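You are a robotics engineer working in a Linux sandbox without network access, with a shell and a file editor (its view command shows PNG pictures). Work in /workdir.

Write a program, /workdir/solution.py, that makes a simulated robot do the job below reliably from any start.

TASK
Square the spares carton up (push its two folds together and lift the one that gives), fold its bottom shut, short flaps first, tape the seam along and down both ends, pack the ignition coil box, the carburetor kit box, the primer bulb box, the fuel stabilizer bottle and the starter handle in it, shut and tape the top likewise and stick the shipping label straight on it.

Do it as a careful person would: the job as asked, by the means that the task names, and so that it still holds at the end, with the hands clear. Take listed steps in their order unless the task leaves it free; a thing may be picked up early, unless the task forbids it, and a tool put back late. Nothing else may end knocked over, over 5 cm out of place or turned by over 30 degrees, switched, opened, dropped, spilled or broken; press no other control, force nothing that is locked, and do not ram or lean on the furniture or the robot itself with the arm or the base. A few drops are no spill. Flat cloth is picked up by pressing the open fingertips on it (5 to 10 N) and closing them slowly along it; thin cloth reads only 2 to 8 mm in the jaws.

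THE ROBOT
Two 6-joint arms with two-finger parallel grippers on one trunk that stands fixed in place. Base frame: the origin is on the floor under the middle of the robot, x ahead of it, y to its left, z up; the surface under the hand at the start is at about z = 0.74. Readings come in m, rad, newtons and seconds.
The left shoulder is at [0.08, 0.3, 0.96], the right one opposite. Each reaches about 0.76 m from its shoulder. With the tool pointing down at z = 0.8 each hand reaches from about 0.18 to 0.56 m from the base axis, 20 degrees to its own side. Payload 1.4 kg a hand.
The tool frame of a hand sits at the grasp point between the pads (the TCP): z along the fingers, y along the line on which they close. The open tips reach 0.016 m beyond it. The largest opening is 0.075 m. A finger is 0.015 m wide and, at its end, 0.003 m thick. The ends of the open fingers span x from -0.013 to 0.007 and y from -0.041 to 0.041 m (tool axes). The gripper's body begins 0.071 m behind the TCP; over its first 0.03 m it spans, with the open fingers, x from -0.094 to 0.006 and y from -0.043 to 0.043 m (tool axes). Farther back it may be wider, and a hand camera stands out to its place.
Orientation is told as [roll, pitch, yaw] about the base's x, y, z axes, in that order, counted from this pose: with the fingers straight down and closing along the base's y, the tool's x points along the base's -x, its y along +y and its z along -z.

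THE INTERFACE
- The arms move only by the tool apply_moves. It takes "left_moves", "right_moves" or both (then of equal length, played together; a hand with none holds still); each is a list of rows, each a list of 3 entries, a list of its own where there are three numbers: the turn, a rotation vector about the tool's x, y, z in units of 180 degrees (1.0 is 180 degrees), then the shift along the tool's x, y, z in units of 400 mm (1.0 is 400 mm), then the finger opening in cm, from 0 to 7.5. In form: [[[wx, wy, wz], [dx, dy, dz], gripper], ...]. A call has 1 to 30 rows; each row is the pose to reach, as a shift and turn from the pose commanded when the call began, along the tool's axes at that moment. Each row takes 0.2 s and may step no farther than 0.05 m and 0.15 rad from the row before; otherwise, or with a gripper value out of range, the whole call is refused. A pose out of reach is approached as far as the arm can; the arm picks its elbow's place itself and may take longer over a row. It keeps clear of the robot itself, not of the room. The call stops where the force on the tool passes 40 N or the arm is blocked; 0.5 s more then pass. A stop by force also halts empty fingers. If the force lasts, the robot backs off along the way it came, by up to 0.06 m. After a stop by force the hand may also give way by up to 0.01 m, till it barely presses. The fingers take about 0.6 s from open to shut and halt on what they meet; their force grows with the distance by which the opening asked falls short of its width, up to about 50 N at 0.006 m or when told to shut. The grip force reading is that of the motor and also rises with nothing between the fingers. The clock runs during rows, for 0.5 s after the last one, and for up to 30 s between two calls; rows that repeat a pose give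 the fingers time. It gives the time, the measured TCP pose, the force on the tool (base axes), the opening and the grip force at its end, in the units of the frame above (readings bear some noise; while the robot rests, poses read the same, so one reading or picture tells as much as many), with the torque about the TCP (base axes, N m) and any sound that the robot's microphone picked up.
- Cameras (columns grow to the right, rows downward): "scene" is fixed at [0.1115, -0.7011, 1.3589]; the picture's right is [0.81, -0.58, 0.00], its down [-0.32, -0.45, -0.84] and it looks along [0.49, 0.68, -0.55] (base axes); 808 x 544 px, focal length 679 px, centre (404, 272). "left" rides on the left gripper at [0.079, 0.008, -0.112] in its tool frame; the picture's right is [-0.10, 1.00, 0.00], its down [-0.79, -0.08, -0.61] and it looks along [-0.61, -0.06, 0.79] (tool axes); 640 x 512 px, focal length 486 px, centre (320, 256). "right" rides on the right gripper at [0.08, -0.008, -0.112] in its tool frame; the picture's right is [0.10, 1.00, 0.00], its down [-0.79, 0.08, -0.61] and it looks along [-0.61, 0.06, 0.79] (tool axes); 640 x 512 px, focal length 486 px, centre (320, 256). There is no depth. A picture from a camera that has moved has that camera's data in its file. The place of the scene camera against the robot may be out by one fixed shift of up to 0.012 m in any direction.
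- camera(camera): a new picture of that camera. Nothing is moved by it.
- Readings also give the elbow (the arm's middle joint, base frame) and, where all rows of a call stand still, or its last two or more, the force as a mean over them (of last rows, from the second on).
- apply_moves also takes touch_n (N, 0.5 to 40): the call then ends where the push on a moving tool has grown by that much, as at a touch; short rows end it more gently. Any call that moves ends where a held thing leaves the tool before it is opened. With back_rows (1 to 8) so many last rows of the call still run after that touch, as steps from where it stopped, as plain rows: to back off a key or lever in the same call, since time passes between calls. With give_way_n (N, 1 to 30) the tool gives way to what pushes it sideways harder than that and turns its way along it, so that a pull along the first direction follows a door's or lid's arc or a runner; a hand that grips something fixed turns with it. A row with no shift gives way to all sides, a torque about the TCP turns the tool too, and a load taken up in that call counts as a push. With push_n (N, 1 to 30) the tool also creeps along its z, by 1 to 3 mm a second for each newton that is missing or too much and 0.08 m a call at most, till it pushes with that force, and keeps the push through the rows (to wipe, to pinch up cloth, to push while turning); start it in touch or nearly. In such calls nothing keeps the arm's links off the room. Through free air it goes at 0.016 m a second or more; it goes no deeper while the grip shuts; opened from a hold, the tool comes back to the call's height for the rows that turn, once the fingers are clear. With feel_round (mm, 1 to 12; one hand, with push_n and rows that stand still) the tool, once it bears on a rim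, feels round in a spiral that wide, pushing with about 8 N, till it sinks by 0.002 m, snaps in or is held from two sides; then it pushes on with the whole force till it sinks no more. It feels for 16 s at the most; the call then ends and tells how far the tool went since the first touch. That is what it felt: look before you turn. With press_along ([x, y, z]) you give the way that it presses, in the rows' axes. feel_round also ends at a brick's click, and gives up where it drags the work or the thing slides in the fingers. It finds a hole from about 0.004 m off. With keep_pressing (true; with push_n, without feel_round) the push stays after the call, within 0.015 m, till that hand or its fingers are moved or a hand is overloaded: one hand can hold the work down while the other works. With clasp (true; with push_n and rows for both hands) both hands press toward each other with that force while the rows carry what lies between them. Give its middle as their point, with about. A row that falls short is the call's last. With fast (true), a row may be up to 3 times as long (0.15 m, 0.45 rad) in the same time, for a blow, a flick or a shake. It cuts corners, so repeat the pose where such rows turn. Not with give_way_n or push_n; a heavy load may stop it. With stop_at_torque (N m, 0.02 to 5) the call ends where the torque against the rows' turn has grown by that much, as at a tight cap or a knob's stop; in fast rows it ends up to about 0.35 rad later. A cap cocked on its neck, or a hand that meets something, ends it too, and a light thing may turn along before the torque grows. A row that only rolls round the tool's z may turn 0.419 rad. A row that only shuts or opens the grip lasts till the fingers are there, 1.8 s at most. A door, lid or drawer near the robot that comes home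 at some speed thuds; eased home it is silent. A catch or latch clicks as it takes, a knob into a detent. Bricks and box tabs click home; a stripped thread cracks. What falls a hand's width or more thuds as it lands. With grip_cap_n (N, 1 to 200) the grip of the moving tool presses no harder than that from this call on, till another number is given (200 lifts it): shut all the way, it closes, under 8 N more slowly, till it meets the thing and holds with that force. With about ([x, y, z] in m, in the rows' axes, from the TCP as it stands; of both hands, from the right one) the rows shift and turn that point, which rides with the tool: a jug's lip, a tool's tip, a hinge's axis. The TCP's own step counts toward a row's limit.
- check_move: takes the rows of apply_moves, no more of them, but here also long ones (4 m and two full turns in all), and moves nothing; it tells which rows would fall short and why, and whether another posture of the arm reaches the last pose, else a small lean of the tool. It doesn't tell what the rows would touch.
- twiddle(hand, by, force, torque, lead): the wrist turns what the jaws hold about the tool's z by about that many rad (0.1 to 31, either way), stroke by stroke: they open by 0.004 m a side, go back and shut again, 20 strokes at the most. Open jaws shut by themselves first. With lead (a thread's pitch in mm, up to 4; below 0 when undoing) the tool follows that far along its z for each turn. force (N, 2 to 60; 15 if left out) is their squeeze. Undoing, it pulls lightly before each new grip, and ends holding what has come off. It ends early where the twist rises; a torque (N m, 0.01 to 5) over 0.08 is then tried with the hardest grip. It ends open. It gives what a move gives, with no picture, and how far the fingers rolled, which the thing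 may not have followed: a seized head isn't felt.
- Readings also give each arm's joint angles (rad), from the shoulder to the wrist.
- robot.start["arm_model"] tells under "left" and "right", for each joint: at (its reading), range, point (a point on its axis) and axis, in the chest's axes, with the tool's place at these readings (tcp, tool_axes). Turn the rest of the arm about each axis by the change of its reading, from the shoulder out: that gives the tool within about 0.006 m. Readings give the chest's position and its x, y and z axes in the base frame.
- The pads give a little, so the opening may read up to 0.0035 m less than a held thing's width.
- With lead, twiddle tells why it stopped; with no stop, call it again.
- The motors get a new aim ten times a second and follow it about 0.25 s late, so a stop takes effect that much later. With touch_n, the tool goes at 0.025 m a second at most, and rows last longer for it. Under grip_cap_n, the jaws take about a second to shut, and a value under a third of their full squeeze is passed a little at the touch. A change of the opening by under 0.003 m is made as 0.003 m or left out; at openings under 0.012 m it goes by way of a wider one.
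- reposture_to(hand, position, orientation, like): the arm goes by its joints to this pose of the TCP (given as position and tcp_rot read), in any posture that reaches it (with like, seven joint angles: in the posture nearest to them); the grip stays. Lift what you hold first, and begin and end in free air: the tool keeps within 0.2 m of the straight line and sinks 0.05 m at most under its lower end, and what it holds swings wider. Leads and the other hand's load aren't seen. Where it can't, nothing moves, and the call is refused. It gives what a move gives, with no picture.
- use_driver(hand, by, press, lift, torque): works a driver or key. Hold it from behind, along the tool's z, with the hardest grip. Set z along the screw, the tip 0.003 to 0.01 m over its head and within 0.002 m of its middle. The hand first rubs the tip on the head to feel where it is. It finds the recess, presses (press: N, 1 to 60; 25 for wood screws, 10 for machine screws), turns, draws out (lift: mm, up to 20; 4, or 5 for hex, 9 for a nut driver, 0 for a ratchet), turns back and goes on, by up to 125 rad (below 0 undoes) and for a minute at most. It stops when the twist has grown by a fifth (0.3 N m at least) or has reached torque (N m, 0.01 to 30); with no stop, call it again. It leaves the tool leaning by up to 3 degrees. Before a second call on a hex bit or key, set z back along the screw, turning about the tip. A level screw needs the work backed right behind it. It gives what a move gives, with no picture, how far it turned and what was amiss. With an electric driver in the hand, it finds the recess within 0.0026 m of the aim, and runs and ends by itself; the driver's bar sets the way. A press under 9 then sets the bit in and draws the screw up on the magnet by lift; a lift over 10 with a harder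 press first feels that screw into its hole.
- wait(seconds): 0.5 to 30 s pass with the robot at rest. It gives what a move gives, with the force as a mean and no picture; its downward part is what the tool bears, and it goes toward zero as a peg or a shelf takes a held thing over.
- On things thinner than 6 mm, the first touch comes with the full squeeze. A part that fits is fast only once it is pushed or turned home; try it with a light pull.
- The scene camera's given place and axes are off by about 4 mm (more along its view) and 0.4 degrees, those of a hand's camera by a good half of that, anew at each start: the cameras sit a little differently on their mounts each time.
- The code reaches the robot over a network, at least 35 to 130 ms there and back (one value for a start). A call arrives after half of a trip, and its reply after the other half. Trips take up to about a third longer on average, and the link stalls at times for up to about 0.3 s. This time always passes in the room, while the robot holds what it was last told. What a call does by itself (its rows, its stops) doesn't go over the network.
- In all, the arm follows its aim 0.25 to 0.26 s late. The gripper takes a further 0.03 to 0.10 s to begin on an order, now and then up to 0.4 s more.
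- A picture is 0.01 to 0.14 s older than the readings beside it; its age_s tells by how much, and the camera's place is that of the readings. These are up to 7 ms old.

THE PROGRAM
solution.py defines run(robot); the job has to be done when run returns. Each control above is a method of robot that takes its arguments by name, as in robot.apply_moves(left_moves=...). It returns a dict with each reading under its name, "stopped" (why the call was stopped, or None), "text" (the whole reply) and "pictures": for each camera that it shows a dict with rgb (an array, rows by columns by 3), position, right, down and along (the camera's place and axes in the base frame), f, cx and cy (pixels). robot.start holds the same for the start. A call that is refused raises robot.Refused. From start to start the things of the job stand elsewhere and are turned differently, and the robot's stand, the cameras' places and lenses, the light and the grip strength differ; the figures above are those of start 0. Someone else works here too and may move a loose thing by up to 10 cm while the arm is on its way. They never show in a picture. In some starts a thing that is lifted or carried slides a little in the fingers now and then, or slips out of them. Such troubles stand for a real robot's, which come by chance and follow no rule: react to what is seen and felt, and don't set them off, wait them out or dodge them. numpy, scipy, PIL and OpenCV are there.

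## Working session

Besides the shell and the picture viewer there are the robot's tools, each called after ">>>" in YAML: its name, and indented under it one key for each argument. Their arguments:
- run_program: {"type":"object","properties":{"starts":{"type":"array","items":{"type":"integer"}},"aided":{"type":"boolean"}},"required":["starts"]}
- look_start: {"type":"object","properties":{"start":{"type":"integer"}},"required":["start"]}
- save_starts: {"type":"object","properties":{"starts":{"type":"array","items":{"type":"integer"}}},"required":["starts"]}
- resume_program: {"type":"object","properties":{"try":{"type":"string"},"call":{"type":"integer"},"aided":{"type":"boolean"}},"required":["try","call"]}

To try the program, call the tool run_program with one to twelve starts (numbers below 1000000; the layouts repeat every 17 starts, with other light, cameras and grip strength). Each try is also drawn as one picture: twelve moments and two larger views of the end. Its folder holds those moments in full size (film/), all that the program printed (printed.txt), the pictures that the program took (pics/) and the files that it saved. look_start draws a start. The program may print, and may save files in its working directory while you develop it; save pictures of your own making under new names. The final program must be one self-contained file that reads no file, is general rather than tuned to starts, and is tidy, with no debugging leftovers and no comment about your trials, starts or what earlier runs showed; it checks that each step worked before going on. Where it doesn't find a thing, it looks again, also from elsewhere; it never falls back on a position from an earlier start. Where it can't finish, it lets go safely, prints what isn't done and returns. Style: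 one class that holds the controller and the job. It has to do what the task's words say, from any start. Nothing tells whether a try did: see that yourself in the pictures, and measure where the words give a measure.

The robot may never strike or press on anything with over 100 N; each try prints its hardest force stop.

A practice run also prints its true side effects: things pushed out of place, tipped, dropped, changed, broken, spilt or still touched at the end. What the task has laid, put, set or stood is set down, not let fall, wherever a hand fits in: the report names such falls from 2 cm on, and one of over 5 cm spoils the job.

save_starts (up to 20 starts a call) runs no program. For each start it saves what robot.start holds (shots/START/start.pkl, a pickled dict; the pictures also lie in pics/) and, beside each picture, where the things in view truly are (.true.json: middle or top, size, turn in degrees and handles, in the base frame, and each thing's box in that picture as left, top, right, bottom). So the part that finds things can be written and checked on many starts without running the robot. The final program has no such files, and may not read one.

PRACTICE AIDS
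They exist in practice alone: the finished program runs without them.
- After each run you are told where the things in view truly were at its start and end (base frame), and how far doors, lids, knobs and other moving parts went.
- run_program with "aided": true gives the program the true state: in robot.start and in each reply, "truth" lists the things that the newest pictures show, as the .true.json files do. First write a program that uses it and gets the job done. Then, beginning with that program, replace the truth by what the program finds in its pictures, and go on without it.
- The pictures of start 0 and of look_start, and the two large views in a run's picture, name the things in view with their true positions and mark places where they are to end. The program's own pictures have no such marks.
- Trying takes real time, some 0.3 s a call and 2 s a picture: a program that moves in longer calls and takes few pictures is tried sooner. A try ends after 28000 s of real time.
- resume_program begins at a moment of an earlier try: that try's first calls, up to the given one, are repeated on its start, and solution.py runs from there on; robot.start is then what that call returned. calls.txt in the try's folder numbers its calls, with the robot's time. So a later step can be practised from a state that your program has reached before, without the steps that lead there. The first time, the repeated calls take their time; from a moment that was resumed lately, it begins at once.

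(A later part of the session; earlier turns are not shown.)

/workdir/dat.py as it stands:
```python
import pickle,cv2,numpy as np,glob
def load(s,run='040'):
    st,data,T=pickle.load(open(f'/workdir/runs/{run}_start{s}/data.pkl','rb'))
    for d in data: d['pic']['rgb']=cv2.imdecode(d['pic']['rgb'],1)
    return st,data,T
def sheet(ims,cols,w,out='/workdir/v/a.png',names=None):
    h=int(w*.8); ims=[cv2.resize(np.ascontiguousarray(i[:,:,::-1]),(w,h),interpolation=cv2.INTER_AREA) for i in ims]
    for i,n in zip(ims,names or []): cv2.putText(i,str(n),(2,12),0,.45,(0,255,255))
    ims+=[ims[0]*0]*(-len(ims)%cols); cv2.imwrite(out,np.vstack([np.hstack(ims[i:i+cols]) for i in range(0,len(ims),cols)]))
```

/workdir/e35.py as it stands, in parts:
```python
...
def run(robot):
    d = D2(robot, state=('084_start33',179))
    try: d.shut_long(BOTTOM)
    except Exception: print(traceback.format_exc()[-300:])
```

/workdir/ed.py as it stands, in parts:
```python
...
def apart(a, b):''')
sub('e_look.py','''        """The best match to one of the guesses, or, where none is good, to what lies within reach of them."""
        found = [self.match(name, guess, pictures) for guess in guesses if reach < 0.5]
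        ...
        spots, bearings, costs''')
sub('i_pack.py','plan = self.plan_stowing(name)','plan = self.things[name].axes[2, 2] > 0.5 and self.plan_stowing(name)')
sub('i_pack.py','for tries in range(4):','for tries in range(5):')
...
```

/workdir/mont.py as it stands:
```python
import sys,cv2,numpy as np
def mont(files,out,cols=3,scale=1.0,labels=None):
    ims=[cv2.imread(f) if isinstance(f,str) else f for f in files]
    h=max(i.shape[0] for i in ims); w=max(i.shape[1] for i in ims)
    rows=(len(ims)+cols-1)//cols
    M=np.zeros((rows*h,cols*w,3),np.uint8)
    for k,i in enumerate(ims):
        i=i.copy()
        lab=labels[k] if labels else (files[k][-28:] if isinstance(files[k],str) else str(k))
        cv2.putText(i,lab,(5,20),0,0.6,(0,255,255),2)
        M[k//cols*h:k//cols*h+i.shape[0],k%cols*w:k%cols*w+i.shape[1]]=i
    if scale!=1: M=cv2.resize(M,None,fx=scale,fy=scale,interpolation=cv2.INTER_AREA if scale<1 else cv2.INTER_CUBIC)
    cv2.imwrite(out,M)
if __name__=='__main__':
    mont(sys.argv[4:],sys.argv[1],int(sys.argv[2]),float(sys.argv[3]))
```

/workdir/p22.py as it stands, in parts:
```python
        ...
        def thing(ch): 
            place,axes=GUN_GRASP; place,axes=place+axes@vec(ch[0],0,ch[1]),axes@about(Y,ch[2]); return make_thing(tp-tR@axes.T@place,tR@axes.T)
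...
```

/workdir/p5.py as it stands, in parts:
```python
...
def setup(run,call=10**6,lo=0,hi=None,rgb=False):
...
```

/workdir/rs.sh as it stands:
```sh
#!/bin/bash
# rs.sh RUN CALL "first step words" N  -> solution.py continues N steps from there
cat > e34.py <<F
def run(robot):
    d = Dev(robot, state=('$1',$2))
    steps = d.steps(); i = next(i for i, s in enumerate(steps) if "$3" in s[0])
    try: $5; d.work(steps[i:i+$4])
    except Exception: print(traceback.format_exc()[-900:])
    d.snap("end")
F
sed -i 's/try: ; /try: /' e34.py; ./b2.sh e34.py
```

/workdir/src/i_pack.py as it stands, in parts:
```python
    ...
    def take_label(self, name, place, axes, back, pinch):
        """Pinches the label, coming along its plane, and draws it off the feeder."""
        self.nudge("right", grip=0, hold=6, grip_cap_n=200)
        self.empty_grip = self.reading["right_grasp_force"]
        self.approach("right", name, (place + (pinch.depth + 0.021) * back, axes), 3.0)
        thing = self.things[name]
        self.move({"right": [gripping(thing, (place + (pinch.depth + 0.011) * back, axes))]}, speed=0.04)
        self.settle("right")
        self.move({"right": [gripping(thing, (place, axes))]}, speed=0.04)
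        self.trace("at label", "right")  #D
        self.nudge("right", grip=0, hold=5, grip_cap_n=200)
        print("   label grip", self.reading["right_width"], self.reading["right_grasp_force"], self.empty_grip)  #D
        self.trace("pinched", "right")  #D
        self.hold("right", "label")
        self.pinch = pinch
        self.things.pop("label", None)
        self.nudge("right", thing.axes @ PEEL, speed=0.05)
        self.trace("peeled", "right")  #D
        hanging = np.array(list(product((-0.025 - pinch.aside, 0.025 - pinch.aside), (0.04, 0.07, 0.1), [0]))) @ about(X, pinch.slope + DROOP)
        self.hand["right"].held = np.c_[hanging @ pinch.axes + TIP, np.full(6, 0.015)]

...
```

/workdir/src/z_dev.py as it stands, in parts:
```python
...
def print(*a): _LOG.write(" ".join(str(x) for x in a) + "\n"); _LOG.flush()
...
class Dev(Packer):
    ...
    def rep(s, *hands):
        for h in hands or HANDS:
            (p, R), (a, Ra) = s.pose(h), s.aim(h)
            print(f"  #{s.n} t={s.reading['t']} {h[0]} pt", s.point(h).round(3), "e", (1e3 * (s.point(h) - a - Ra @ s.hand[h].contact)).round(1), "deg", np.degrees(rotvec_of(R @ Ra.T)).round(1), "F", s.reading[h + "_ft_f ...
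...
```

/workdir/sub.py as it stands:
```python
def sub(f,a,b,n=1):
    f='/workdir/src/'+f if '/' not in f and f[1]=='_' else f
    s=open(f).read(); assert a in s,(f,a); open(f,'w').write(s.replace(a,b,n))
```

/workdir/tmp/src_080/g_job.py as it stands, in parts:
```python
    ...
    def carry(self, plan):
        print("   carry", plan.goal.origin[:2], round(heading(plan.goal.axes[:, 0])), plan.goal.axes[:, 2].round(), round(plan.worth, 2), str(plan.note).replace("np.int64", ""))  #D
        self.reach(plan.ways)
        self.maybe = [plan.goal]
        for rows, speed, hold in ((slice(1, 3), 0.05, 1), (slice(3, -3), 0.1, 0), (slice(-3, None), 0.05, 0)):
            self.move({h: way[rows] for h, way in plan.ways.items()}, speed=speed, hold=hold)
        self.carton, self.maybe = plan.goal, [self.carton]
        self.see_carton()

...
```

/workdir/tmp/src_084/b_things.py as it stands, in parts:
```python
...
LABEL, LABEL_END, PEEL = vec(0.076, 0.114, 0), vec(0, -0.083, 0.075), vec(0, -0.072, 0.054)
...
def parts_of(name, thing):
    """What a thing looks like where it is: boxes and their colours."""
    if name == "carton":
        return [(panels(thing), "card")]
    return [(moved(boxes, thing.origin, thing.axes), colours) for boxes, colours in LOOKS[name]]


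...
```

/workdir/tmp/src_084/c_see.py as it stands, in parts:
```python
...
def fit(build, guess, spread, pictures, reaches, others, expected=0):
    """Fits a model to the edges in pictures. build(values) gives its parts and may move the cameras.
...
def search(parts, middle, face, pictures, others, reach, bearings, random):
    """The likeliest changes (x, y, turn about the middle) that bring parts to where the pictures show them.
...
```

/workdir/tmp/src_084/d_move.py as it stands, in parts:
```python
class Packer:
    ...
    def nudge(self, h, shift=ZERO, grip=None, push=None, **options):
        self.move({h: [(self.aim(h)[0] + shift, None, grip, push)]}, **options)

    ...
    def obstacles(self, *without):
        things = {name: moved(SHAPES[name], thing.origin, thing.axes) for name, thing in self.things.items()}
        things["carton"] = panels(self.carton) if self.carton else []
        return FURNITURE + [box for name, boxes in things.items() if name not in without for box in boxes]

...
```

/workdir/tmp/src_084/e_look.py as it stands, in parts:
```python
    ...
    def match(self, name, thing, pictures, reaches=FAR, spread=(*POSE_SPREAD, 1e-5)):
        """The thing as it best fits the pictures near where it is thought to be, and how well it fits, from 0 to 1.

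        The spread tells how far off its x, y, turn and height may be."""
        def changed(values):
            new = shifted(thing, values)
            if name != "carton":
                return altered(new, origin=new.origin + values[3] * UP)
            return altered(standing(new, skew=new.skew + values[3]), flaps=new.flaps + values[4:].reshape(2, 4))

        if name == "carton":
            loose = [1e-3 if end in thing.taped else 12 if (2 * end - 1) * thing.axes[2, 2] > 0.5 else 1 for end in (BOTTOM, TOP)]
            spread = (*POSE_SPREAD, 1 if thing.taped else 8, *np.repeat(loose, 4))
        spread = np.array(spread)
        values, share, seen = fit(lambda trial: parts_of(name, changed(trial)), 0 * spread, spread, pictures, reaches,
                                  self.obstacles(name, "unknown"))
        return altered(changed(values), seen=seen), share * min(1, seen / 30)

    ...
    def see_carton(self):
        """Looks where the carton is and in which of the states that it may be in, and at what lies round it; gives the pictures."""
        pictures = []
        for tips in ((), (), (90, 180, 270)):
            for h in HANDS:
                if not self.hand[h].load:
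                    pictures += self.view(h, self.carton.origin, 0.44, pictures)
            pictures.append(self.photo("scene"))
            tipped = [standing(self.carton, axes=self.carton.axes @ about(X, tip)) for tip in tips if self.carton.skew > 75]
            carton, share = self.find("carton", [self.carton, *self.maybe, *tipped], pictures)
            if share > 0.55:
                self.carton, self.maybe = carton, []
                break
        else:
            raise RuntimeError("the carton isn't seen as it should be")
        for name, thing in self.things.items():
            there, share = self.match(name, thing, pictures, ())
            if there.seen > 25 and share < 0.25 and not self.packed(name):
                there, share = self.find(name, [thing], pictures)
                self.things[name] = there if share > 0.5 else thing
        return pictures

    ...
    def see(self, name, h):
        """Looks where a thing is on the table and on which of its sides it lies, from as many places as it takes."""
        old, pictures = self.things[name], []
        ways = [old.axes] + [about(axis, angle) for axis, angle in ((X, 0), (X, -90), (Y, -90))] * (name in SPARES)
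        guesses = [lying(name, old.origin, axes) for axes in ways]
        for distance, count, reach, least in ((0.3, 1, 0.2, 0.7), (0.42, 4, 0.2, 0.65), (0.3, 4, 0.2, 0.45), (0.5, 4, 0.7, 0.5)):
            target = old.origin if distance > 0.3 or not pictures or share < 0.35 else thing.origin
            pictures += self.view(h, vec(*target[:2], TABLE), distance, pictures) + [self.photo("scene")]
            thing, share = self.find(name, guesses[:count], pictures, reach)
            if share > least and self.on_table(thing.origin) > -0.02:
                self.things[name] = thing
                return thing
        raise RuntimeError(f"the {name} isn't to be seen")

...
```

View /workdir/v/a.png

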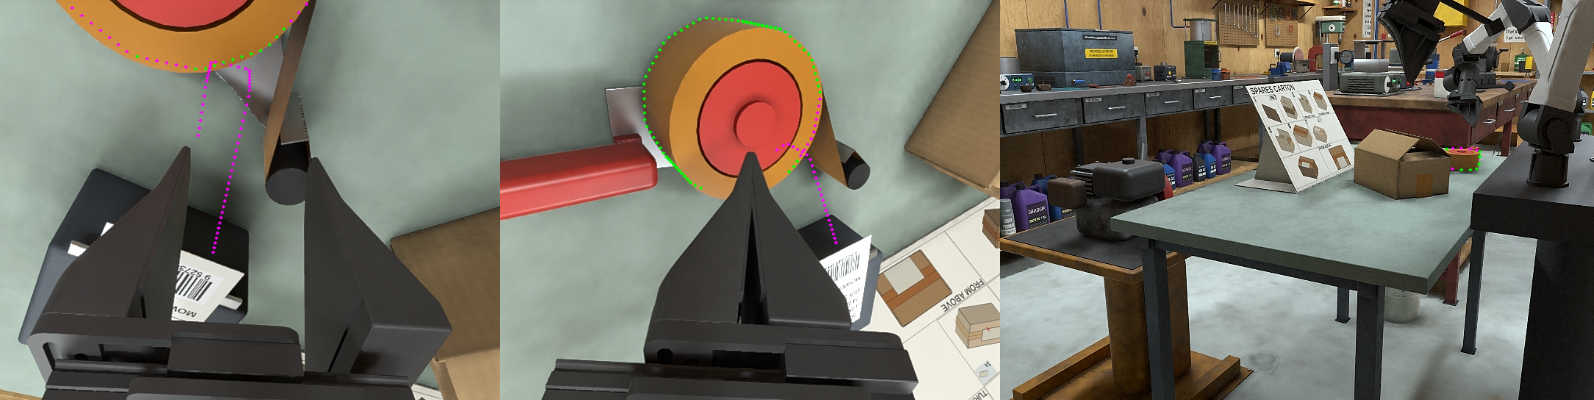

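```bash
cd /workdir && cat > p37.py <<'EOF'
from p5 import *
import re
for d in sorted(glob.glob('runs/084_*')):
    t=open(d+'/log.txt').read(); run=d[5:]
    n0=int(re.search(r'find tape gu #(\d+)',t)[1]); nm=int(re.search(r'MARK finding the things call (\d+)',t)[1])
    P,pics=setup(run,nm); g=P.things['tape gun']
    def parts(pp): return [tuple(np.round(fit(lambda _:[part],(),(),pp,(),P.obstacles('tape gun'))[1:],2)) for part in parts_of('tape gun',g)]
    per=[(p.source[0],parts([p])) for p in pics]
    per=[f"{s}:{a[0]:.1f}/{int(a[1])},{b[0]:.1f}/{int(b[1])}" for s,(a,b) in per if a[1]>15 and b[1]>15]
    a,b=parts([p for p in pics if p.n<=n0])
    print(run[-2:],f"survey handle {a[0]}/{a[1]} roll {b[0]}/{b[1]}",' '.join(per[-6:]))
EOF
python3 p37.py; grep -h "approach tape" runs/084_*/log.txt | awk '{print $(NF-2)}' | sort -n | tr '\n' ' '
```

```text
32 survey handle 0.0/0.0 roll 1.0/8.0 r:0.9/20,0.7/57 r:1.0/36,0.9/49 r:1.0/26,0.5/56 r:0.5/60,0.7/118
33 survey handle 0.68/118.0 roll 0.74/297.0 l:0.6/24,0.8/40 r:0.6/36,1.0/32 r:0.8/42,0.9/56 l:0.1/24,0.3/40 r:0.8/86,1.0/78
34 survey handle 0.55/159.0 roll 0.62/333.0 r:0.8/38,0.5/28 r:0.0/33,0.8/51 l:0.3/29,0.2/38 l:0.2/28,0.6/28 l:0.0/20,0.2/36 r:1.0/33,0.8/61
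35 survey handle 0.63/161.0 roll 0.67/248.0 l:0.2/24,0.9/21 r:0.8/37,1.0/25 r:0.9/40,0.6/34 r:0.2/16,0.8/60 l:0.1/28,0.6/56 r:0.9/58,0.9/86
36 survey handle 0.73/168.0 roll 0.7/325.0 r:1.0/33,1.0/41 r:0.6/44,0.7/31 r:0.9/24,0.7/57 l:0.4/16,0.5/25 l:0.1/28,0.2/52 r:0.9/61,0.8/71
37 survey handle 0.63/223.0 roll 0.71/390.0 r:0.8/16,0.7/58 r:0.9/22,0.9/78 l:0.2/21,0.6/36 l:0.7/21,0.7/44 l:0.1/28,0.1/52 r:0.9/49,1.0/72
38 survey handle 0.67/172.0 roll 0.71/320.0 r:0.5/33,0.7/22 r:1.0/29,0.7/61 l:0.1/30,0.5/56 l:0.1/32,0.5/27 l:0.3/16,0.3/36 r:0.9/59,0.5/75
39 survey handle 0.55/168.0 roll 0.7/322.0 l:0.1/24,0.7/33 r:0.9/33,0.8/32 r:0.4/44,0.7/56 r:1.0/36,0.7/57 l:0.2/30,0.5/56 r:0.9/47,1.0/72
41 survey handle 0.71/136.0 roll 0.82/269.0 l:0.6/26,0.8/17 r:0.7/38,0.8/25 r:0.9/34,0.8/53 r:0.9/59,0.8/76
42 survey handle 0.61/114.0 roll 0.78/290.0 r:0.6/26,1.0/41 r:0.9/39,0.6/61 l:0.5/26,0.7/40 l:0.4/28,0.5/56 r:1.0/87,0.8/86 r:0.8/17,0.6/39
45 survey handle 0.69/185.0 roll 0.74/430.0 r:0.8/36,1.0/40 r:0.8/44,0.7/57 l:0.8/24,0.7/38 l:0.1/28,0.6/56 l:0.3/34,0.2/56 r:0.9/51,1.0/74
48 survey handle 0.57/153.0 roll 0.67/357.0 l:0.3/20,0.5/40 l:0.2/28,0.3/33 l:0.1/26,0.3/40 l:0.1/24,0.5/40 l:0.0/16,0.3/38 r:0.9/61,1.0/81
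0.24 0.27 0.27 0.28 0.3 0.77 0.78 0.79 0.79 0.79 0.8 0.8 0.8 0.8 0.81 0.81 0.81 0.81 0.81 0.82 0.82 0.82 0.82 0.83 0.83 0.83 0.83 0.84 0.84 0.84 0.87 0.9 
```

```bash
cd /workdir && python3 - <<'EOF'
from sub import sub
sub('e_look.py','''        spread = np.array(spread)
        values, share, seen = fit(lambda trial: parts_of(name, changed(trial)), 0 * spread, spread, pictures, reaches,
                                  self.obstacles(name, "unknown"))
        return''','''        spread, others = np.array(spread), self.obstacles(name, "unknown")
        values, share, seen = fit(lambda trial: parts_of(name, changed(trial)), 0 * spread, spread, pictures, reaches, others)
        for part in parts_of(name, changed(values)) * (name == "tape gun"):
            _, own, points = fit(lambda _: [part], (), (), pictures, (), others)
            share = min(share, 0.25 + own * min(1, points / 20))
        return''')
sub('e_look.py','''        The spread tells how far off its x, y, turn and height may be."""''','''        The spread tells how far off its x, y, turn and height may be. The gun's handle and roll must both fit,
        since either alone looks the same when it is turned."""''')
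sub('e_look.py','self.things[name] = there if share > 0.5 else thing','self.things[name] = there if share > 0.7 else thing')
EOF
awk '/MARK folding the top.s long/{f=1} f' runs/084_start32/log.txt | grep -v "sweep\| pt " | head -48 | cut -c1-200; for r in 36 38; do grep -B14 -A8 "Trouble: the carb" runs/084_start$r/log.txt | grep -v "sweep\| pt " | cut -c1-160; done
```

```text
MARK folding the top's long flaps call 926 t 1487.5 cpu 132
   approach tape gu -8 3 mm -0.4 deg -> -5 7 mm -0.8 deg dz 4 0.87 118 []
   grip tape gu 0.022 50.0
== held #941 at [ 0.416 -0.023  0.79 ] x -38.1 z [-0. -0.  1.] skew 88 bot [? 89 ? ?] top [90 90 90 90]
   #947 run -0.107 -0.053 n -1.7 side -1.9 Fn 5.1 drag 3.5 sh [-0. -0. -4.]
== touch #949 at [ 0.416 -0.023  0.79 ] x -38.1 z [-0. -0.  1.] skew 88 bot [? 89 ? ?] top [90 90 90 90]
   #949 run -0.108 -0.053 n -0.8 side -1.7 Fn 5.1 drag 3.7 sh [-1.  0. -4.]
   #950 run -0.108 -0.029 n -0.4 side -2.0 Fn 5.4 drag 5.2 sh [-2.  0. -4.]
   #951 run -0.108 -0.014 n -0.3 side -1.8 Fn 5.4 drag 5.1 sh [-3. -0. -4.]
   #954 run -0.097 0.002 n 2.0 side 3.8 Fn 6.8 drag 0.2 sh [-4. -1. -4.]
   #955 run -0.095 -0.000 n -0.4 side 3.4 Fn 6.3 drag 0.1 sh [-3.  0. -2.]
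   #956 run -0.064 0.002 n 1.7 side 0.3 Fn 7.0 drag 0.8 sh [-2.  2. -3.]
   #957 run -0.031 0.000 n 0.5 side 0.5 Fn 6.3 drag 0.7 sh [-2.  2. -1.]
   #958 run -0.016 0.000 n 0.1 side 1.2 Fn 6.8 drag 0.8 sh [-2.  2. -1.]
== half #959 at [ 0.416 -0.023  0.79 ] x -38.1 z [-0. -0.  1.] skew 88 bot [? 89 ? ?] top [90 90 90 90]
Trouble: the tape didn't stick
    at roll_tape:2031 < tape:1942 < attempt:2256 #959
== trouble #960 at [ 0.416 -0.023  0.79 ] x -38.1 z [-0. -0.  1.] skew 88 bot [? 89 ? ?] top [90 90 90 90]
  STOP 965 ['stopped in row 12 (right hand): the held thing left the tool; the commanded pose is now the measured one']
Trouble: the tape gun has slipped out of the right hand
    at check_holds:772 < play:818 < play:2353 < travel:1020 < put:1358 #965
== trouble #966 at [ 0.416 -0.023  0.79 ] x -38.1 z [-0. -0.  1.] skew 88 bot [? 89 ? ?] top [53 88 53 88]
   find carton #975 1 5 -0 mm 0.0 deg sk 87/88 0.79 310 | 1 5 -0 mm 0.1 deg sk 87/88 0.68 268
   find tape gu #978 -79 -152 mm 180.0 deg 0.80 82 | -1 10 mm 0.7 deg 0.73 158
Trouble: the right hand found no free way
    at travel:1022 < approach:1304 < take:1334 < roll_tape:1975 < tape:1942 #979
== trouble #980 unseen
   find carton #988 -0 5 -0 mm 0.1 deg sk 87/88 0.81 311
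Trouble: the right hand found no free way
    at travel:1022 < approach:1304 < take:1334 < roll_tape:1975 < tape:1942 #989
== trouble #990 at [ 0.416 -0.023  0.79 ] x -38.1 z [ 0. -0.  1.] skew 88 bot [? 89 90 ?] top [53 88 53 88]
   find carton #998 1 4 -0 mm -0.3 deg sk 87/88 0.87 335
Trouble: the right hand found no free way
    at travel:1022 < approach:1304 < take:1334 < roll_tape:1975 < tape:1942 #999
== trouble #1000 at [ 0.416 -0.023  0.79 ] x -38.1 z [ 0. -0.  1.] skew 88 bot [? 89 90 ?] top [53 88 53 88]
   find carton #1008 1 3 -0 mm 0.1 deg sk 87/88 0.85 315
Trouble: the right hand found no free way
    at travel:1022 < approach:1304 < take:1334 < roll_tape:1975 < tape:1942 #1009
== trouble #1010 at [ 0.416 -0.023  0.79 ] x -38.1 z [ 0. -0.  1.] skew 88 bot [? 89 90 ?] top [53 88 53 88]
   find carton #1018 1 5 -0 mm -0.4 deg sk 86/88 0.84 275
Trouble: the right hand found no free way
    at travel:1022 < approach:1304 < take:1334 < roll_tape:1975 < tape:1942 #1019
== trouble #1020 at [ 0.416 -0.023  0.79 ] x -38.1 z [ 0. -0.  1.] skew 88 bot [? 89 90 ?] top [53 88 53 88]
Not done: taping the top, labelling the carton, checking the label
== end #1026 unseen
   find carton #419 -8 -3 -0 mm -0.1 deg sk 88/88 0.95 363 | -8 -3 -0 mm -0.1 deg sk 88/88 0.94 363
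MARK standing the carton upright call 419 t 748.1 cpu 78
   drag plan carbure [0.0471 0.0169 0.    ] [0.0942 0.0337 0.    ] 1.3
   press carbure {'left': array([-0.1, -0.1, -1. ])} 1.29
   approach carbure -7 -5 mm 1.1 deg -> -7 -1 mm -0.3 deg dz 1 0.93 28 [np.float64(0.4), np.float64(0.93)]
   find carbure #432 153 115 mm 80.0 deg 0.03 31 | 151 116 mm -9.9 deg 0.03 35
   find carbure #436 1 -30 mm -89.0 deg 0.76 33 | 11 -7 mm -86.8 deg 0.64 36
   approach carbure 1 -30 mm -89.0 deg -> 2 -27 mm -89.3 deg dz 37 0.07 21 []
   find carbure #443 1 -7 mm -88.3 deg 0.36 53 | 9 16 mm -88.5 deg 0.36 53
   find carbure #447 -7 -5 mm 0.5 deg 1.00 48 | -7 -6 mm 3.9 deg 0.98 49
Trouble: the carburetor kit box wasn't where it had been
    at approach:1313 < take:1334 < transfer:1406 < topple:1527 < bring:1548 #447
== trouble #448 at [0.401 0.    0.79 ] x -91.6 z [-0. -0.  1.] skew 88 bot [? ? ? 90] top [? -46 1 -43]
   find carton #456 -10 -6 -0 mm -0.2 deg sk 88/88 0.90 349
   move plan carbure right 0.0 180.0 10.0 -0.012 -14.0 0.0 0.33
   approach carbure -7 -5 mm 0.5 deg -> -6 -5 mm 0.7 deg dz 2 0.7 21 [np.float64(0.6), np.float64(0.7)]
   grip carbure 0.0473 12.0
   held carbure #466 [0.0004 0.0001 0.0664] 1.0
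   held carbure #468 [-0.0012  0.0006 -0.1342] 0.72
   move plan carbure left 180.0 0.0 -40.0 0.0 0.0 0.0 -0.09
   move plan carbure left 180.0 0.0 -40.0 0.0 0.0 0.0 -0.09
   move plan carbure left 180.0 0.0 -40.0 0.0 0.0 0.0 -0.09
   move plan carbure left 180.0 0.0 -40.0 0.0 0.0 0.0 -0.09
   drag plan carbure [-0.0763 -0.0957  0.    ] [-0.1636 -0.1839  0.    ] 1.03
   press carbure {'left': array([ 0.7, -0.1, -0.7])} 1.03
   approach carbure 4 -8 mm 0.1 deg -> 1 -3 mm -0.4 deg dz -9 0.97 33 [np.float64(0.38), np.float64(0.97)]
   find carbure #488 -115 15 mm -39.2 deg 0.15 40 | -115 15 mm -39.2 deg 0.15 40
   find carbure #491 -40 -11 mm -80.9 deg 0.71 35 | 4 -7 mm 11.2 deg 0.63 41
   approach carbure -40 -11 mm -80.9 deg -> -34 -7 mm 89.7 deg dz 27 0.38 55 []
   find carbure #497 -10 22 mm 2.1 deg 0.65 46 | -23 -29 mm -88.2 deg 0.63 35
   find carbure #500 2 0 mm 2.0 deg 0.90 68 | 2 1 mm 2.1 deg 0.88 68
Trouble: the carburetor kit box wasn't where it had been
    at approach:1313 < take:1334 < transfer:1406 < topple:1527 < bring:1548 #500
== trouble #501 at [0.379 0.001 0.79 ] x -90.4 z [0. 0. 1.] skew 87 bot [? ? ? 90] top [1 -44 0 -46]
   find carton #509 6 -4 -0 mm 0.0 deg sk 88/87 0.91 342
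   find fuel st #509 6 4 mm -1.0 deg 0.92 37 | 22 13 mm 179.4 deg 0.71 38
   move plan carbure left 0.0 0.0 -20.0 0.024 -14.0 -7.0 0.37
   approach carbure 2 0 mm 2.0 deg -> 2 -4 mm 0.1 deg dz -5 0.98 59 [np.float64(0.4), np.float64(0.98)]
   grip carbure 0.047 12.8
   held carbure #522 [ 0.0044 -0.0006 -0.0127] 1.0
```

```bash
cd /workdir && python3 - <<'EOF'
from sub import sub
sub('e_look.py','(0.42, 4, 0.2, 0.65)','(0.42, 4, 0.2, 0.85)')
EOF
ls runs/084_start32/s*touch* runs/084_start32/s*half*; python3 - <<'EOF'
import cv2,glob,numpy as np
f=sorted(glob.glob('/workdir/runs/084_start32/s*touch*')+glob.glob('/workdir/runs/084_start32/s*half*'))
ims=[cv2.imread(x) for x in f]; cv2.imwrite('/workdir/v/a.png',np.vstack([np.hstack(ims[:2]),np.hstack(ims[2:])]))
EOF
awk '/MARK folding the bottom.s long/{f=1} f' runs/084_start32/log.txt | grep -v "sweep\| pt " | head -40 | cut -c1-150
```

```text
runs/084_start32/s09_touch_scene.jpg
runs/084_start32/s10_half_scene.jpg
runs/084_start32/s23_touch_scene.jpg
runs/084_start32/s24_half_scene.jpg
MARK folding the bottom's long flaps call 430 t 771.1 cpu 98
   approach tape gu -1 9 mm -0.3 deg -> -4 5 mm -0.4 deg dz -0 0.9 124 []
   grip tape gu 0.0217 50.1
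== held #447 at [ 0.423 -0.011  0.864] x -30.6 z [-0.  0. -1.] skew 87 bot [90 91 90 94] top [? ? 0 0]
  TEXT 453 ['heard: rip']
   #453 run -0.109 -0.040 n 0.3 side -2.7 Fn 5.5 drag -0.5 sh [-0. -0. -4.]
== touch #455 at [ 0.423 -0.012  0.864] x -30.4 z [ 0. -0. -1.] skew 88 bot [90 91 90 94] top [? 0 0 0]
   #455 run -0.109 -0.039 n 0.6 side -2.8 Fn 5.6 drag -0.2 sh [-0. -1. -4.]
  TEXT 456 ['heard: rip']
   #456 run -0.109 -0.003 n 0.1 side 0.7 Fn 5.5 drag 0.5 sh [-0. -2. -4.]
  TEXT 461 ['heard: rip']
   #461 run -0.098 0.005 n 4.7 side 0.4 Fn 6.1 drag -0.0 sh [-0. -2. -4.]
   #462 run -0.097 0.001 n 1.0 side 1.3 Fn 5.7 drag -0.1 sh [-0. -2. -0.]
  TEXT 463 ['heard: rip']
   #463 run -0.066 0.002 n 2.1 side -1.6 Fn 5.4 drag 0.4 sh [ 0. -1.  1.]
  TEXT 464 ['heard: rip']
   #464 run -0.035 0.001 n 0.6 side 0.8 Fn 5.3 drag 0.7 sh [-0. -2.  2.]
  TEXT 465 ['heard: rip']
   #465 run -0.017 0.000 n 0.2 side 1.4 Fn 5.3 drag 0.6 sh [-0. -2.  3.]
== half #466 at [ 0.423 -0.012  0.864] x -30.4 z [ 0.  0. -1.] skew 88 bot [90 91 90 94] top [? 0 0 0]
  TEXT 467 ['heard: rip']
   #469 run -0.016 -0.001 n -0.8 side 1.7 Fn 5.1 drag 0.6 sh [ 0. -1.  3.]
  TEXT 470 ['heard: rip']
   #470 run 0.017 0.001 n 1.3 side -0.4 Fn 5.1 drag 0.6 sh [ 1. -1.  2.]
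  TEXT 471 ['heard: rip, rip']
   #471 run 0.048 0.001 n 1.0 side -2.3 Fn 3.4 drag 1.3 sh [ 0. -1.  3.]
  TEXT 472 ['heard: rip']
   #472 run 0.080 -0.000 n -0.4 side 0.0 Fn 2.9 drag 1.7 sh [-0. -2.  4.]
  TEXT 473 ['heard: rip']
   #473 run 0.102 -0.001 n -0.5 side -0.5 Fn 2.7 drag 2.4 sh [-0. -2.  4.]
  TEXT 477 ['heard: rip']
   #477 run 0.106 -0.010 n -2.9 side 3.1 Fn 5.7 drag 0.9 sh [-0. -2.  3.]
   #478 run 0.108 -0.010 n -0.9 side 0.5 Fn 5.8 drag 0.6 sh [ 2. -2.  3.]
  TEXT 479 ['heard: rip']
   #479 run 0.109 -0.042 n 0.4 side 1.1 Fn 6.0 drag 1.1 sh [ 3. -2.  3.]
  TEXT 480 ['heard: snap']
   find carton #504 1 2 -1 mm -0.7 deg sk 88/88 0.78 276 | 0 3 -1 mm -0.6 deg sk 88/88 0.70 296
   tape #508 [0.24 0.22 0.5  0.32 0.64 0.63 0.64 0.64 0.65 0.49 0.49 0.6  0.21 0.63 0.64]
MARK taping the bottom call 508 t 910.2 cpu 102
   carry [0.39 0.  ] -90 [ 0. -0. -1.] 1.13
```

View /workdir/v/a.png

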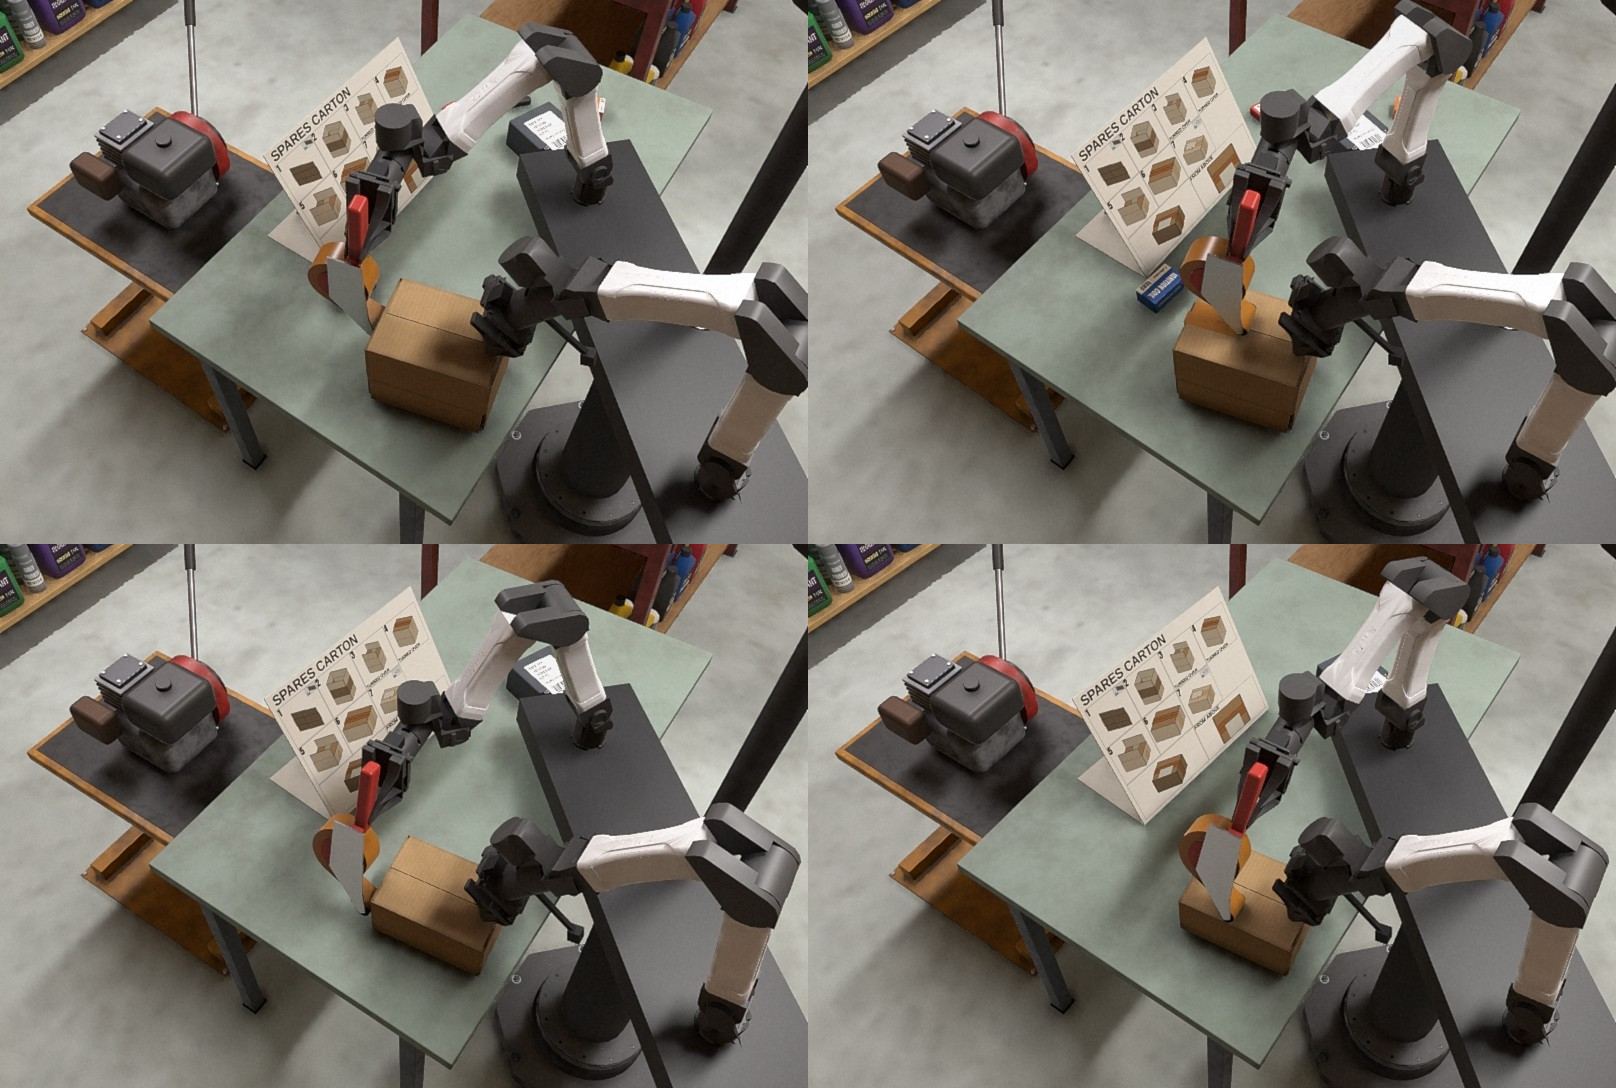

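```bash
cd /workdir
awk '/MARK taping the top/{f=1} f' runs/084_start36/log.txt | head -40 | cut -c1-190; ls runs/084_start36/ | tail -22 | tr '\n' ' '; grep -h "label plan" runs/084_*/log.txt | sed 's/np.int64//g' | sort | uniq -c | sort -k1,1nr | head -30
```

```text
MARK taping the top call 815 t 1309.7 cpu 106
   label plan 80 (np.int64(0), np.int64(49), np.int64(180), np.int64(28)) 0.24
   label plan 70 (np.int64(0), np.int64(49), np.int64(180), np.int64(28)) 0.14
   label plan 60 (np.int64(0), np.int64(49), np.int64(180), np.int64(28)) 0.04
   label plan 50 (np.int64(0), np.int64(49), np.int64(180), np.int64(28)) -0.06
   label plan 40 (np.int64(0), np.int64(49), np.int64(180), np.int64(28)) -0.16
   label plan 30 (np.int64(0), np.int64(49), np.int64(180), np.int64(28)) -0.26
   label plan 20 (np.int64(0), np.int64(49), np.int64(0), np.int64(28)) -0.43
   carry [0.39 0.  ] -100 [-0.  0.  1.] 0.94
   find carton #829 -9 -4 -0 mm -0.5 deg sk 88/88 0.95 283 | 8 -1 -0 mm 75.9 deg sk 87/88 0.24 254
   approach label f -8 -3 mm -0.0 deg -> -8 -3 mm -0.3 deg dz -0 0.97 148 []
== at label #838 at [0.397 0.002 0.79 ] x -101.8 z [-0.  0.  1.] skew 88 bot [? ? 90 ?] top [90 90 90 90]
  #838 t=1348.1 l pt [0.27  0.446 1.036] e [-2.3 -2.4 -1. ] deg [-0.2  0.4 -0. ] F [1.2, -0.6, 0.1] w 0.0 39.5
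  #838 t=1348.1 r pt [ 0.381 -0.365  0.813] e [-0.9  1.1 -2.2] deg [0.2 0.3 0.1] F [-1.1, 0.5, 1.2] w 0.03 0.1
  STOP 839 ['stopped in row 3 (right hand): the force on the tool passed its limit at 40 N (the readings are from after the stop); the commanded pose is now the measured one']
Trouble: stopped in row 3 (right hand): the force on the tool passed its limit at 40 N (the readings are from after the stop); the commanded pose is now the measured one
    at move:846 < nudge:862 < take_label:2152 < label:2205 < attempt:2256 #839
== trouble #840 at [0.397 0.002 0.79 ] x -101.8 z [-0.  0.  1.] skew 88 bot [? ? 90 ?] top [90 90 90 90]
   find carton #848 -10 -6 -0 mm -0.8 deg sk 89/88 0.93 289
   label lies [ 0.3602 -0.3604  0.7724] [-0.6942  0.1344  0.7071] 0.31 62
Trouble: the label is neither on the feeder nor against it
    at see_label:2136 < label:2199 < attempt:2256 #853
== trouble #854 at [0.397 0.002 0.79 ] x -101.8 z [-0.  0.  1.] skew 88 bot [? ? 90 ?] top [90 90 90 90]
   find carton #862 -8 -2 -0 mm 0.0 deg sk 89/88 0.95 282
   label lies [ 0.3602 -0.3592  0.7739] [-0.6949  0.1308  0.7071] 0.35 57
Trouble: the label is neither on the feeder nor against it
    at see_label:2136 < label:2199 < attempt:2256 #867
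== trouble #868 at [0.397 0.002 0.79 ] x -101.8 z [-0.  0.  1.] skew 88 bot [? ? 90 ?] top [90 90 90 90]
   find carton #876 -8 -3 -0 mm -0.1 deg sk 89/88 0.95 282
   label lies [ 0.3603 -0.3552  0.7735] [-0.6878  0.164   0.7071] 0.31 59
Trouble: the label is neither on the feeder nor against it
    at see_label:2136 < label:2199 < attempt:2256 #881
== trouble #882 at [0.397 0.002 0.79 ] x -101.8 z [-0.  0.  1.] skew 88 bot [? ? 90 ?] top [90 90 90 90]
   find carton #890 -8 -4 -0 mm 0.2 deg sk 89/88 0.91 306
   label lies [ 0.3562 -0.3724  0.7736] [-0.6949  0.1308  0.7071] 0.25 52
Trouble: the label is neither on the feeder nor against it
    at see_label:2136 < label:2199 < attempt:2256 #895
== trouble #896 at [0.397 0.002 0.79 ] x -101.8 z [-0.  0.  1.] skew 88 bot [? ? 90 ?] top [90 90 90 90]
   find carton #904 -9 -4 -0 mm -0.2 deg sk 89/88 0.91 287
   label lies [ 0.3599 -0.3582  0.7732] [-0.6948  0.1314  0.7071] 0.33 61
s15_packed_left.jpg s15_packed_scene.jpg s16_packed_left.jpg s16_packed_scene.jpg s17_bent_scene.jpg s18_bent_scene.jpg s19_bent_scene.jpg s20_held_scene.jpg s21_touch_scene.jpg s22_half_scene.jpg s23_at label_right.jpg s23_at label_scene.jpg s24_trouble_scene.jpg s25_trouble_scene.jpg s26_trouble_scene.jpg s27_trouble_scene.jpg s28_trouble_scene.jpg s29_trouble_scene.jpg s30_trouble_scene.jpg s31_end_scene.jpg solution.py states.pkl       6    label plan 80 ((0), (28), (180), (28)) 1.29
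      1    label plan 20 ((0), (49), (0), (28)) -0.43
      1    label plan 30 ((0), (28), (0), (28)) 0.73
      1    label plan 30 ((0), (49), (180), (28)) -0.26
      1    label plan 40 ((0), (28), (0), (28)) 0.59
      1    label plan 40 ((0), (49), (180), (28)) -0.16
      1    label plan 50 ((0), (35), (0), (28)) 0.4
      1    label plan 50 ((0), (49), (180), (28)) -0.06
      1    label plan 60 ((0), (42), (0), (28)) 0.2
      1    label plan 60 ((0), (49), (180), (28)) 0.04
      1    label plan 70 ((0), (42), (0), (20)) -0.75
      1    label plan 70 ((0), (49), (180), (28)) 0.14
      1    label plan 80 ((0), (28), (180), (28)) 1.22
      1    label plan 80 ((0), (35), (180), (28)) 0.83
      1    label plan 80 ((0), (42), (180), (28)) 0.73
      1    label plan 80 ((0), (49), (180), (28)) 0.24
      1    label plan 80 False -inf
```

```bash
cd /workdir && python3 mont.py v/a.png 2 1.0 "runs/084_start36/s23_at label_right.jpg" "runs/084_start36/s23_at label_scene.jpg" runs/084_start36/s24_trouble_scene.jpg runs/084_start36/s31_end_scene.jpg; grep -h -A3 "label grip" runs/084_start*/log.txt | grep "label grip\| r pt" | cut -c1-150; grep -H "label plan" runs/084_*/log.txt | sed 's/np.int64//g' | awk -F: '!s[$1]++' | cut -c14-100
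```

```text
   label grip 0.0001 56.0 43.3
  #769 t=1234.8 r pt [ 0.593 -0.352  0.818] e [ 2.6 -1.1  9.2] deg [-0.1 -1.9  0.1] F [-2.8, -1.1, 2.9] w 0.0001 56.0
   label grip 0.0003 49.9 37.8
  #901 t=1464.7 r pt [ 0.494 -0.356  0.822] e [3.4 2.3 8.6] deg [ 0.9 -1.9  0.7] F [-3.0, 0.1, 1.6] w 0.0003 49.9
   label grip 0.0 58.9 45.3
  #912 t=1456.0 r pt [ 0.515 -0.483  0.822] e [ 1.3 -1.2 10.4] deg [ 1.6 -1.7  0.3] F [-2.3, 1.3, 2.7] w 0.0 58.9
   label grip 0.0 51.5 40.0
  #802 t=1226.8 r pt [ 0.504 -0.361  0.819] e [-0.8  0.2  8.8] deg [ 1.9 -0.9  1.1] F [-6.1, -1.2, 4.6] w 0.0 51.5
   label grip 0.0003 51.1 39.3
  #889 t=1382.1 r pt [ 0.463 -0.357  0.828] e [ 5.7 -2.5 14. ] deg [-0.3 -3.1  0. ] F [-4.3, -0.1, 4.9] w 0.0003 51.1
   label grip 0.0003 58.0 44.6
  #984 t=1500.2 r pt [ 0.476 -0.307  0.826] e [ 1.  -0.9 13.3] deg [ 0.4 -2.  -0.2] F [-3.7, -1.5, 2.1] w 0.0003 58.0
   label grip 0.0003 51.6 39.3
  #854 t=1390.8 r pt [ 0.504 -0.256  0.823] e [ 3.4 -0.3  9.1] deg [-1.3 -1.5 -0.7] F [-1.7, 2.5, 2.6] w 0.0003 51.6
   label grip 0.0 59.2 45.6
  #916 t=1468.9 r pt [ 0.47  -0.448  0.824] e [ 1.  -0.5 10.5] deg [ 1.4 -2.7  1. ] F [-2.9, -0.9, 3.7] w 0.0 59.2
   label grip 0.0003 54.2 41.5
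  #842 t=1309.9 r pt [ 0.554 -0.462  0.822] e [ 3.9 -1.2 10.7] deg [-0.4 -2.   0.2] F [-3.1, 0.5, 2.0] w 0.0003 54.2
   label grip 0.0 53.6 41.2
  #857 t=1354.0 r pt [ 0.603 -0.356  0.821] e [-0.4 -0.2  9.6] deg [ 0.8 -1.6  0.4] F [-5.7, -0.5, 3.6] w 0.0 53.6
t33/log.txt:   label plan 80 ((0), (28), (180), (28)) 1.22
t34/log.txt:   label plan 80 ((0), (28), (180), (28)) 1.29
t35/log.txt:   label plan 80 ((0), (28), (180), (28)) 1.29
t36/log.txt:   label plan 80 ((0), (49), (180), (28)) 0.24
t37/log.txt:   label plan 80 ((0), (28), (180), (28)) 1.29
t38/log.txt:   label plan 80 ((0), (42), (180), (28)) 0.73
t39/log.txt:   label plan 80 ((0), (35), (180), (28)) 0.83
t41/log.txt:   label plan 80 False -inf
t42/log.txt:   label plan 80 ((0), (28), (180), (28)) 1.29
t45/log.txt:   label plan 80 ((0), (28), (180), (28)) 1.29
t48/log.txt:   label plan 80 ((0), (28), (180), (28)) 1.29
```

View /workdir/v/a.png

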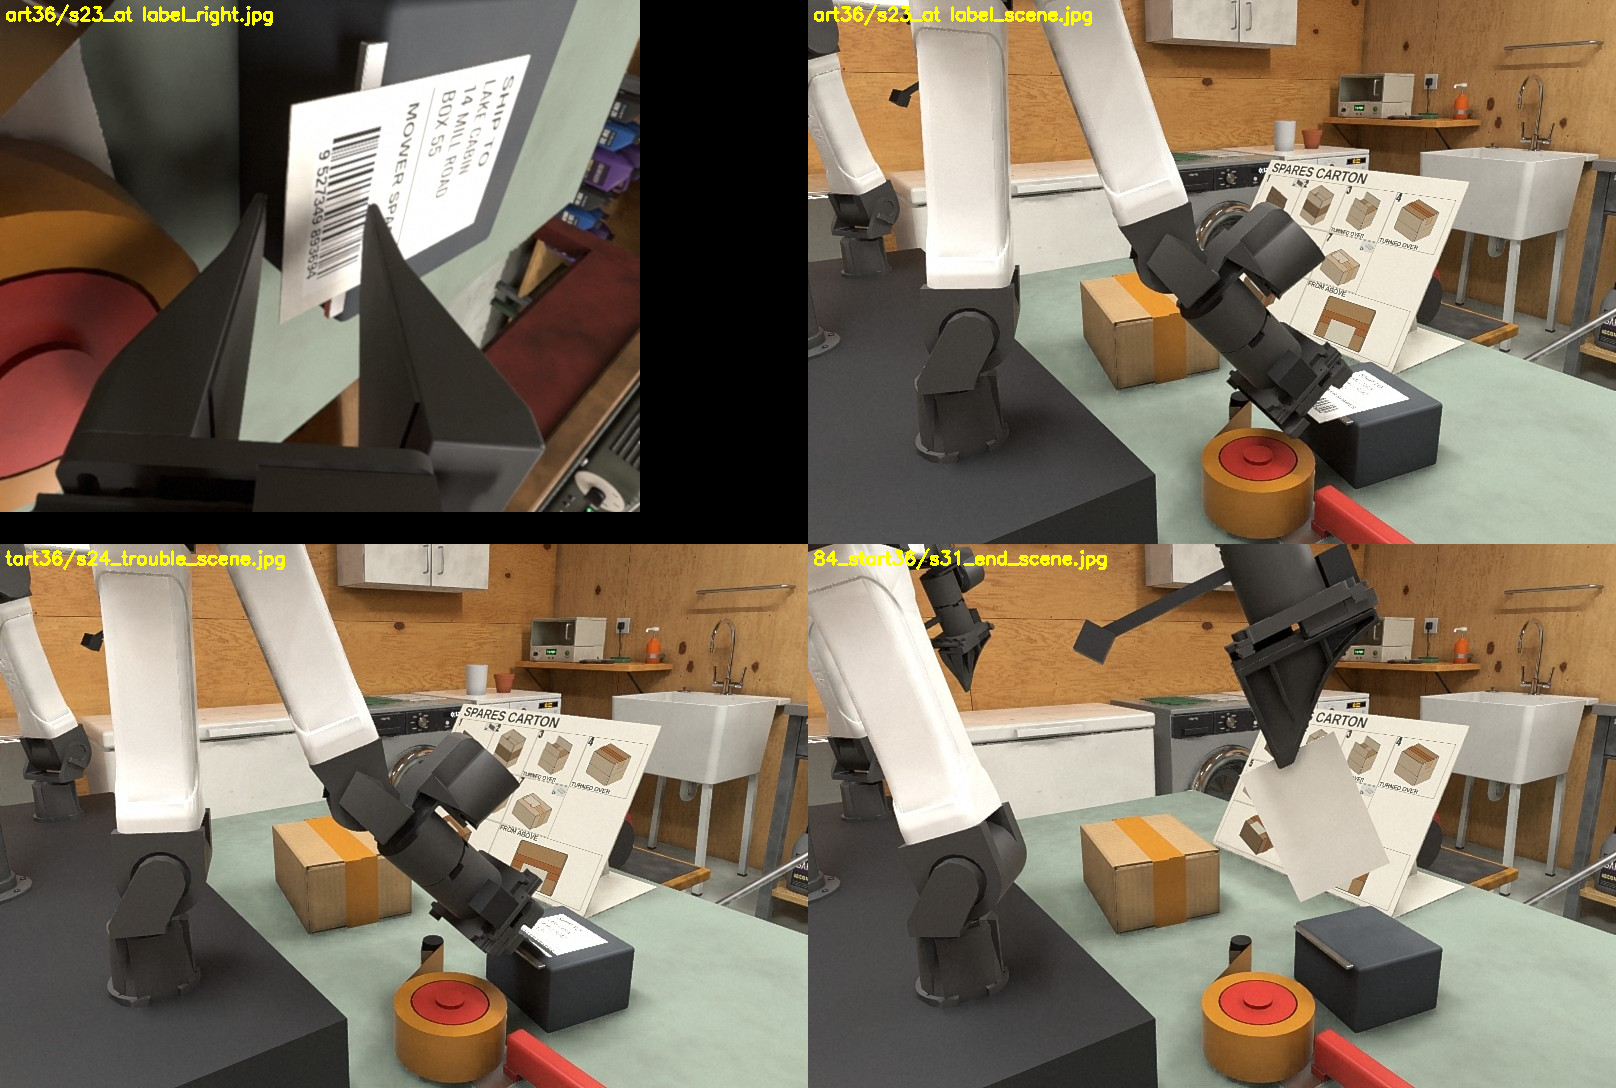

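```bash
cd /workdir && python3 - <<'EOF'
from sub import sub
sub('i_pack.py','''        self.nudge("right", grip=0, hold=5, grip_cap_n=200)
        print("   label grip"''','''        for squeeze in (12, 200):
            self.nudge("right", grip=0, hold=5, strict=False, grip_cap_n=squeeze)
            self.rep("right")  #D
        print("   label grip"''')
sub('i_pack.py','self.nudge("right", thing.axes @ PEEL, speed=0.05)','self.nudge("right", thing.axes @ PEEL, speed=0.05, strict=False)')
EOF
./rs.sh 084_start36 815 "labelling" 2
```

```text
(no output)
```

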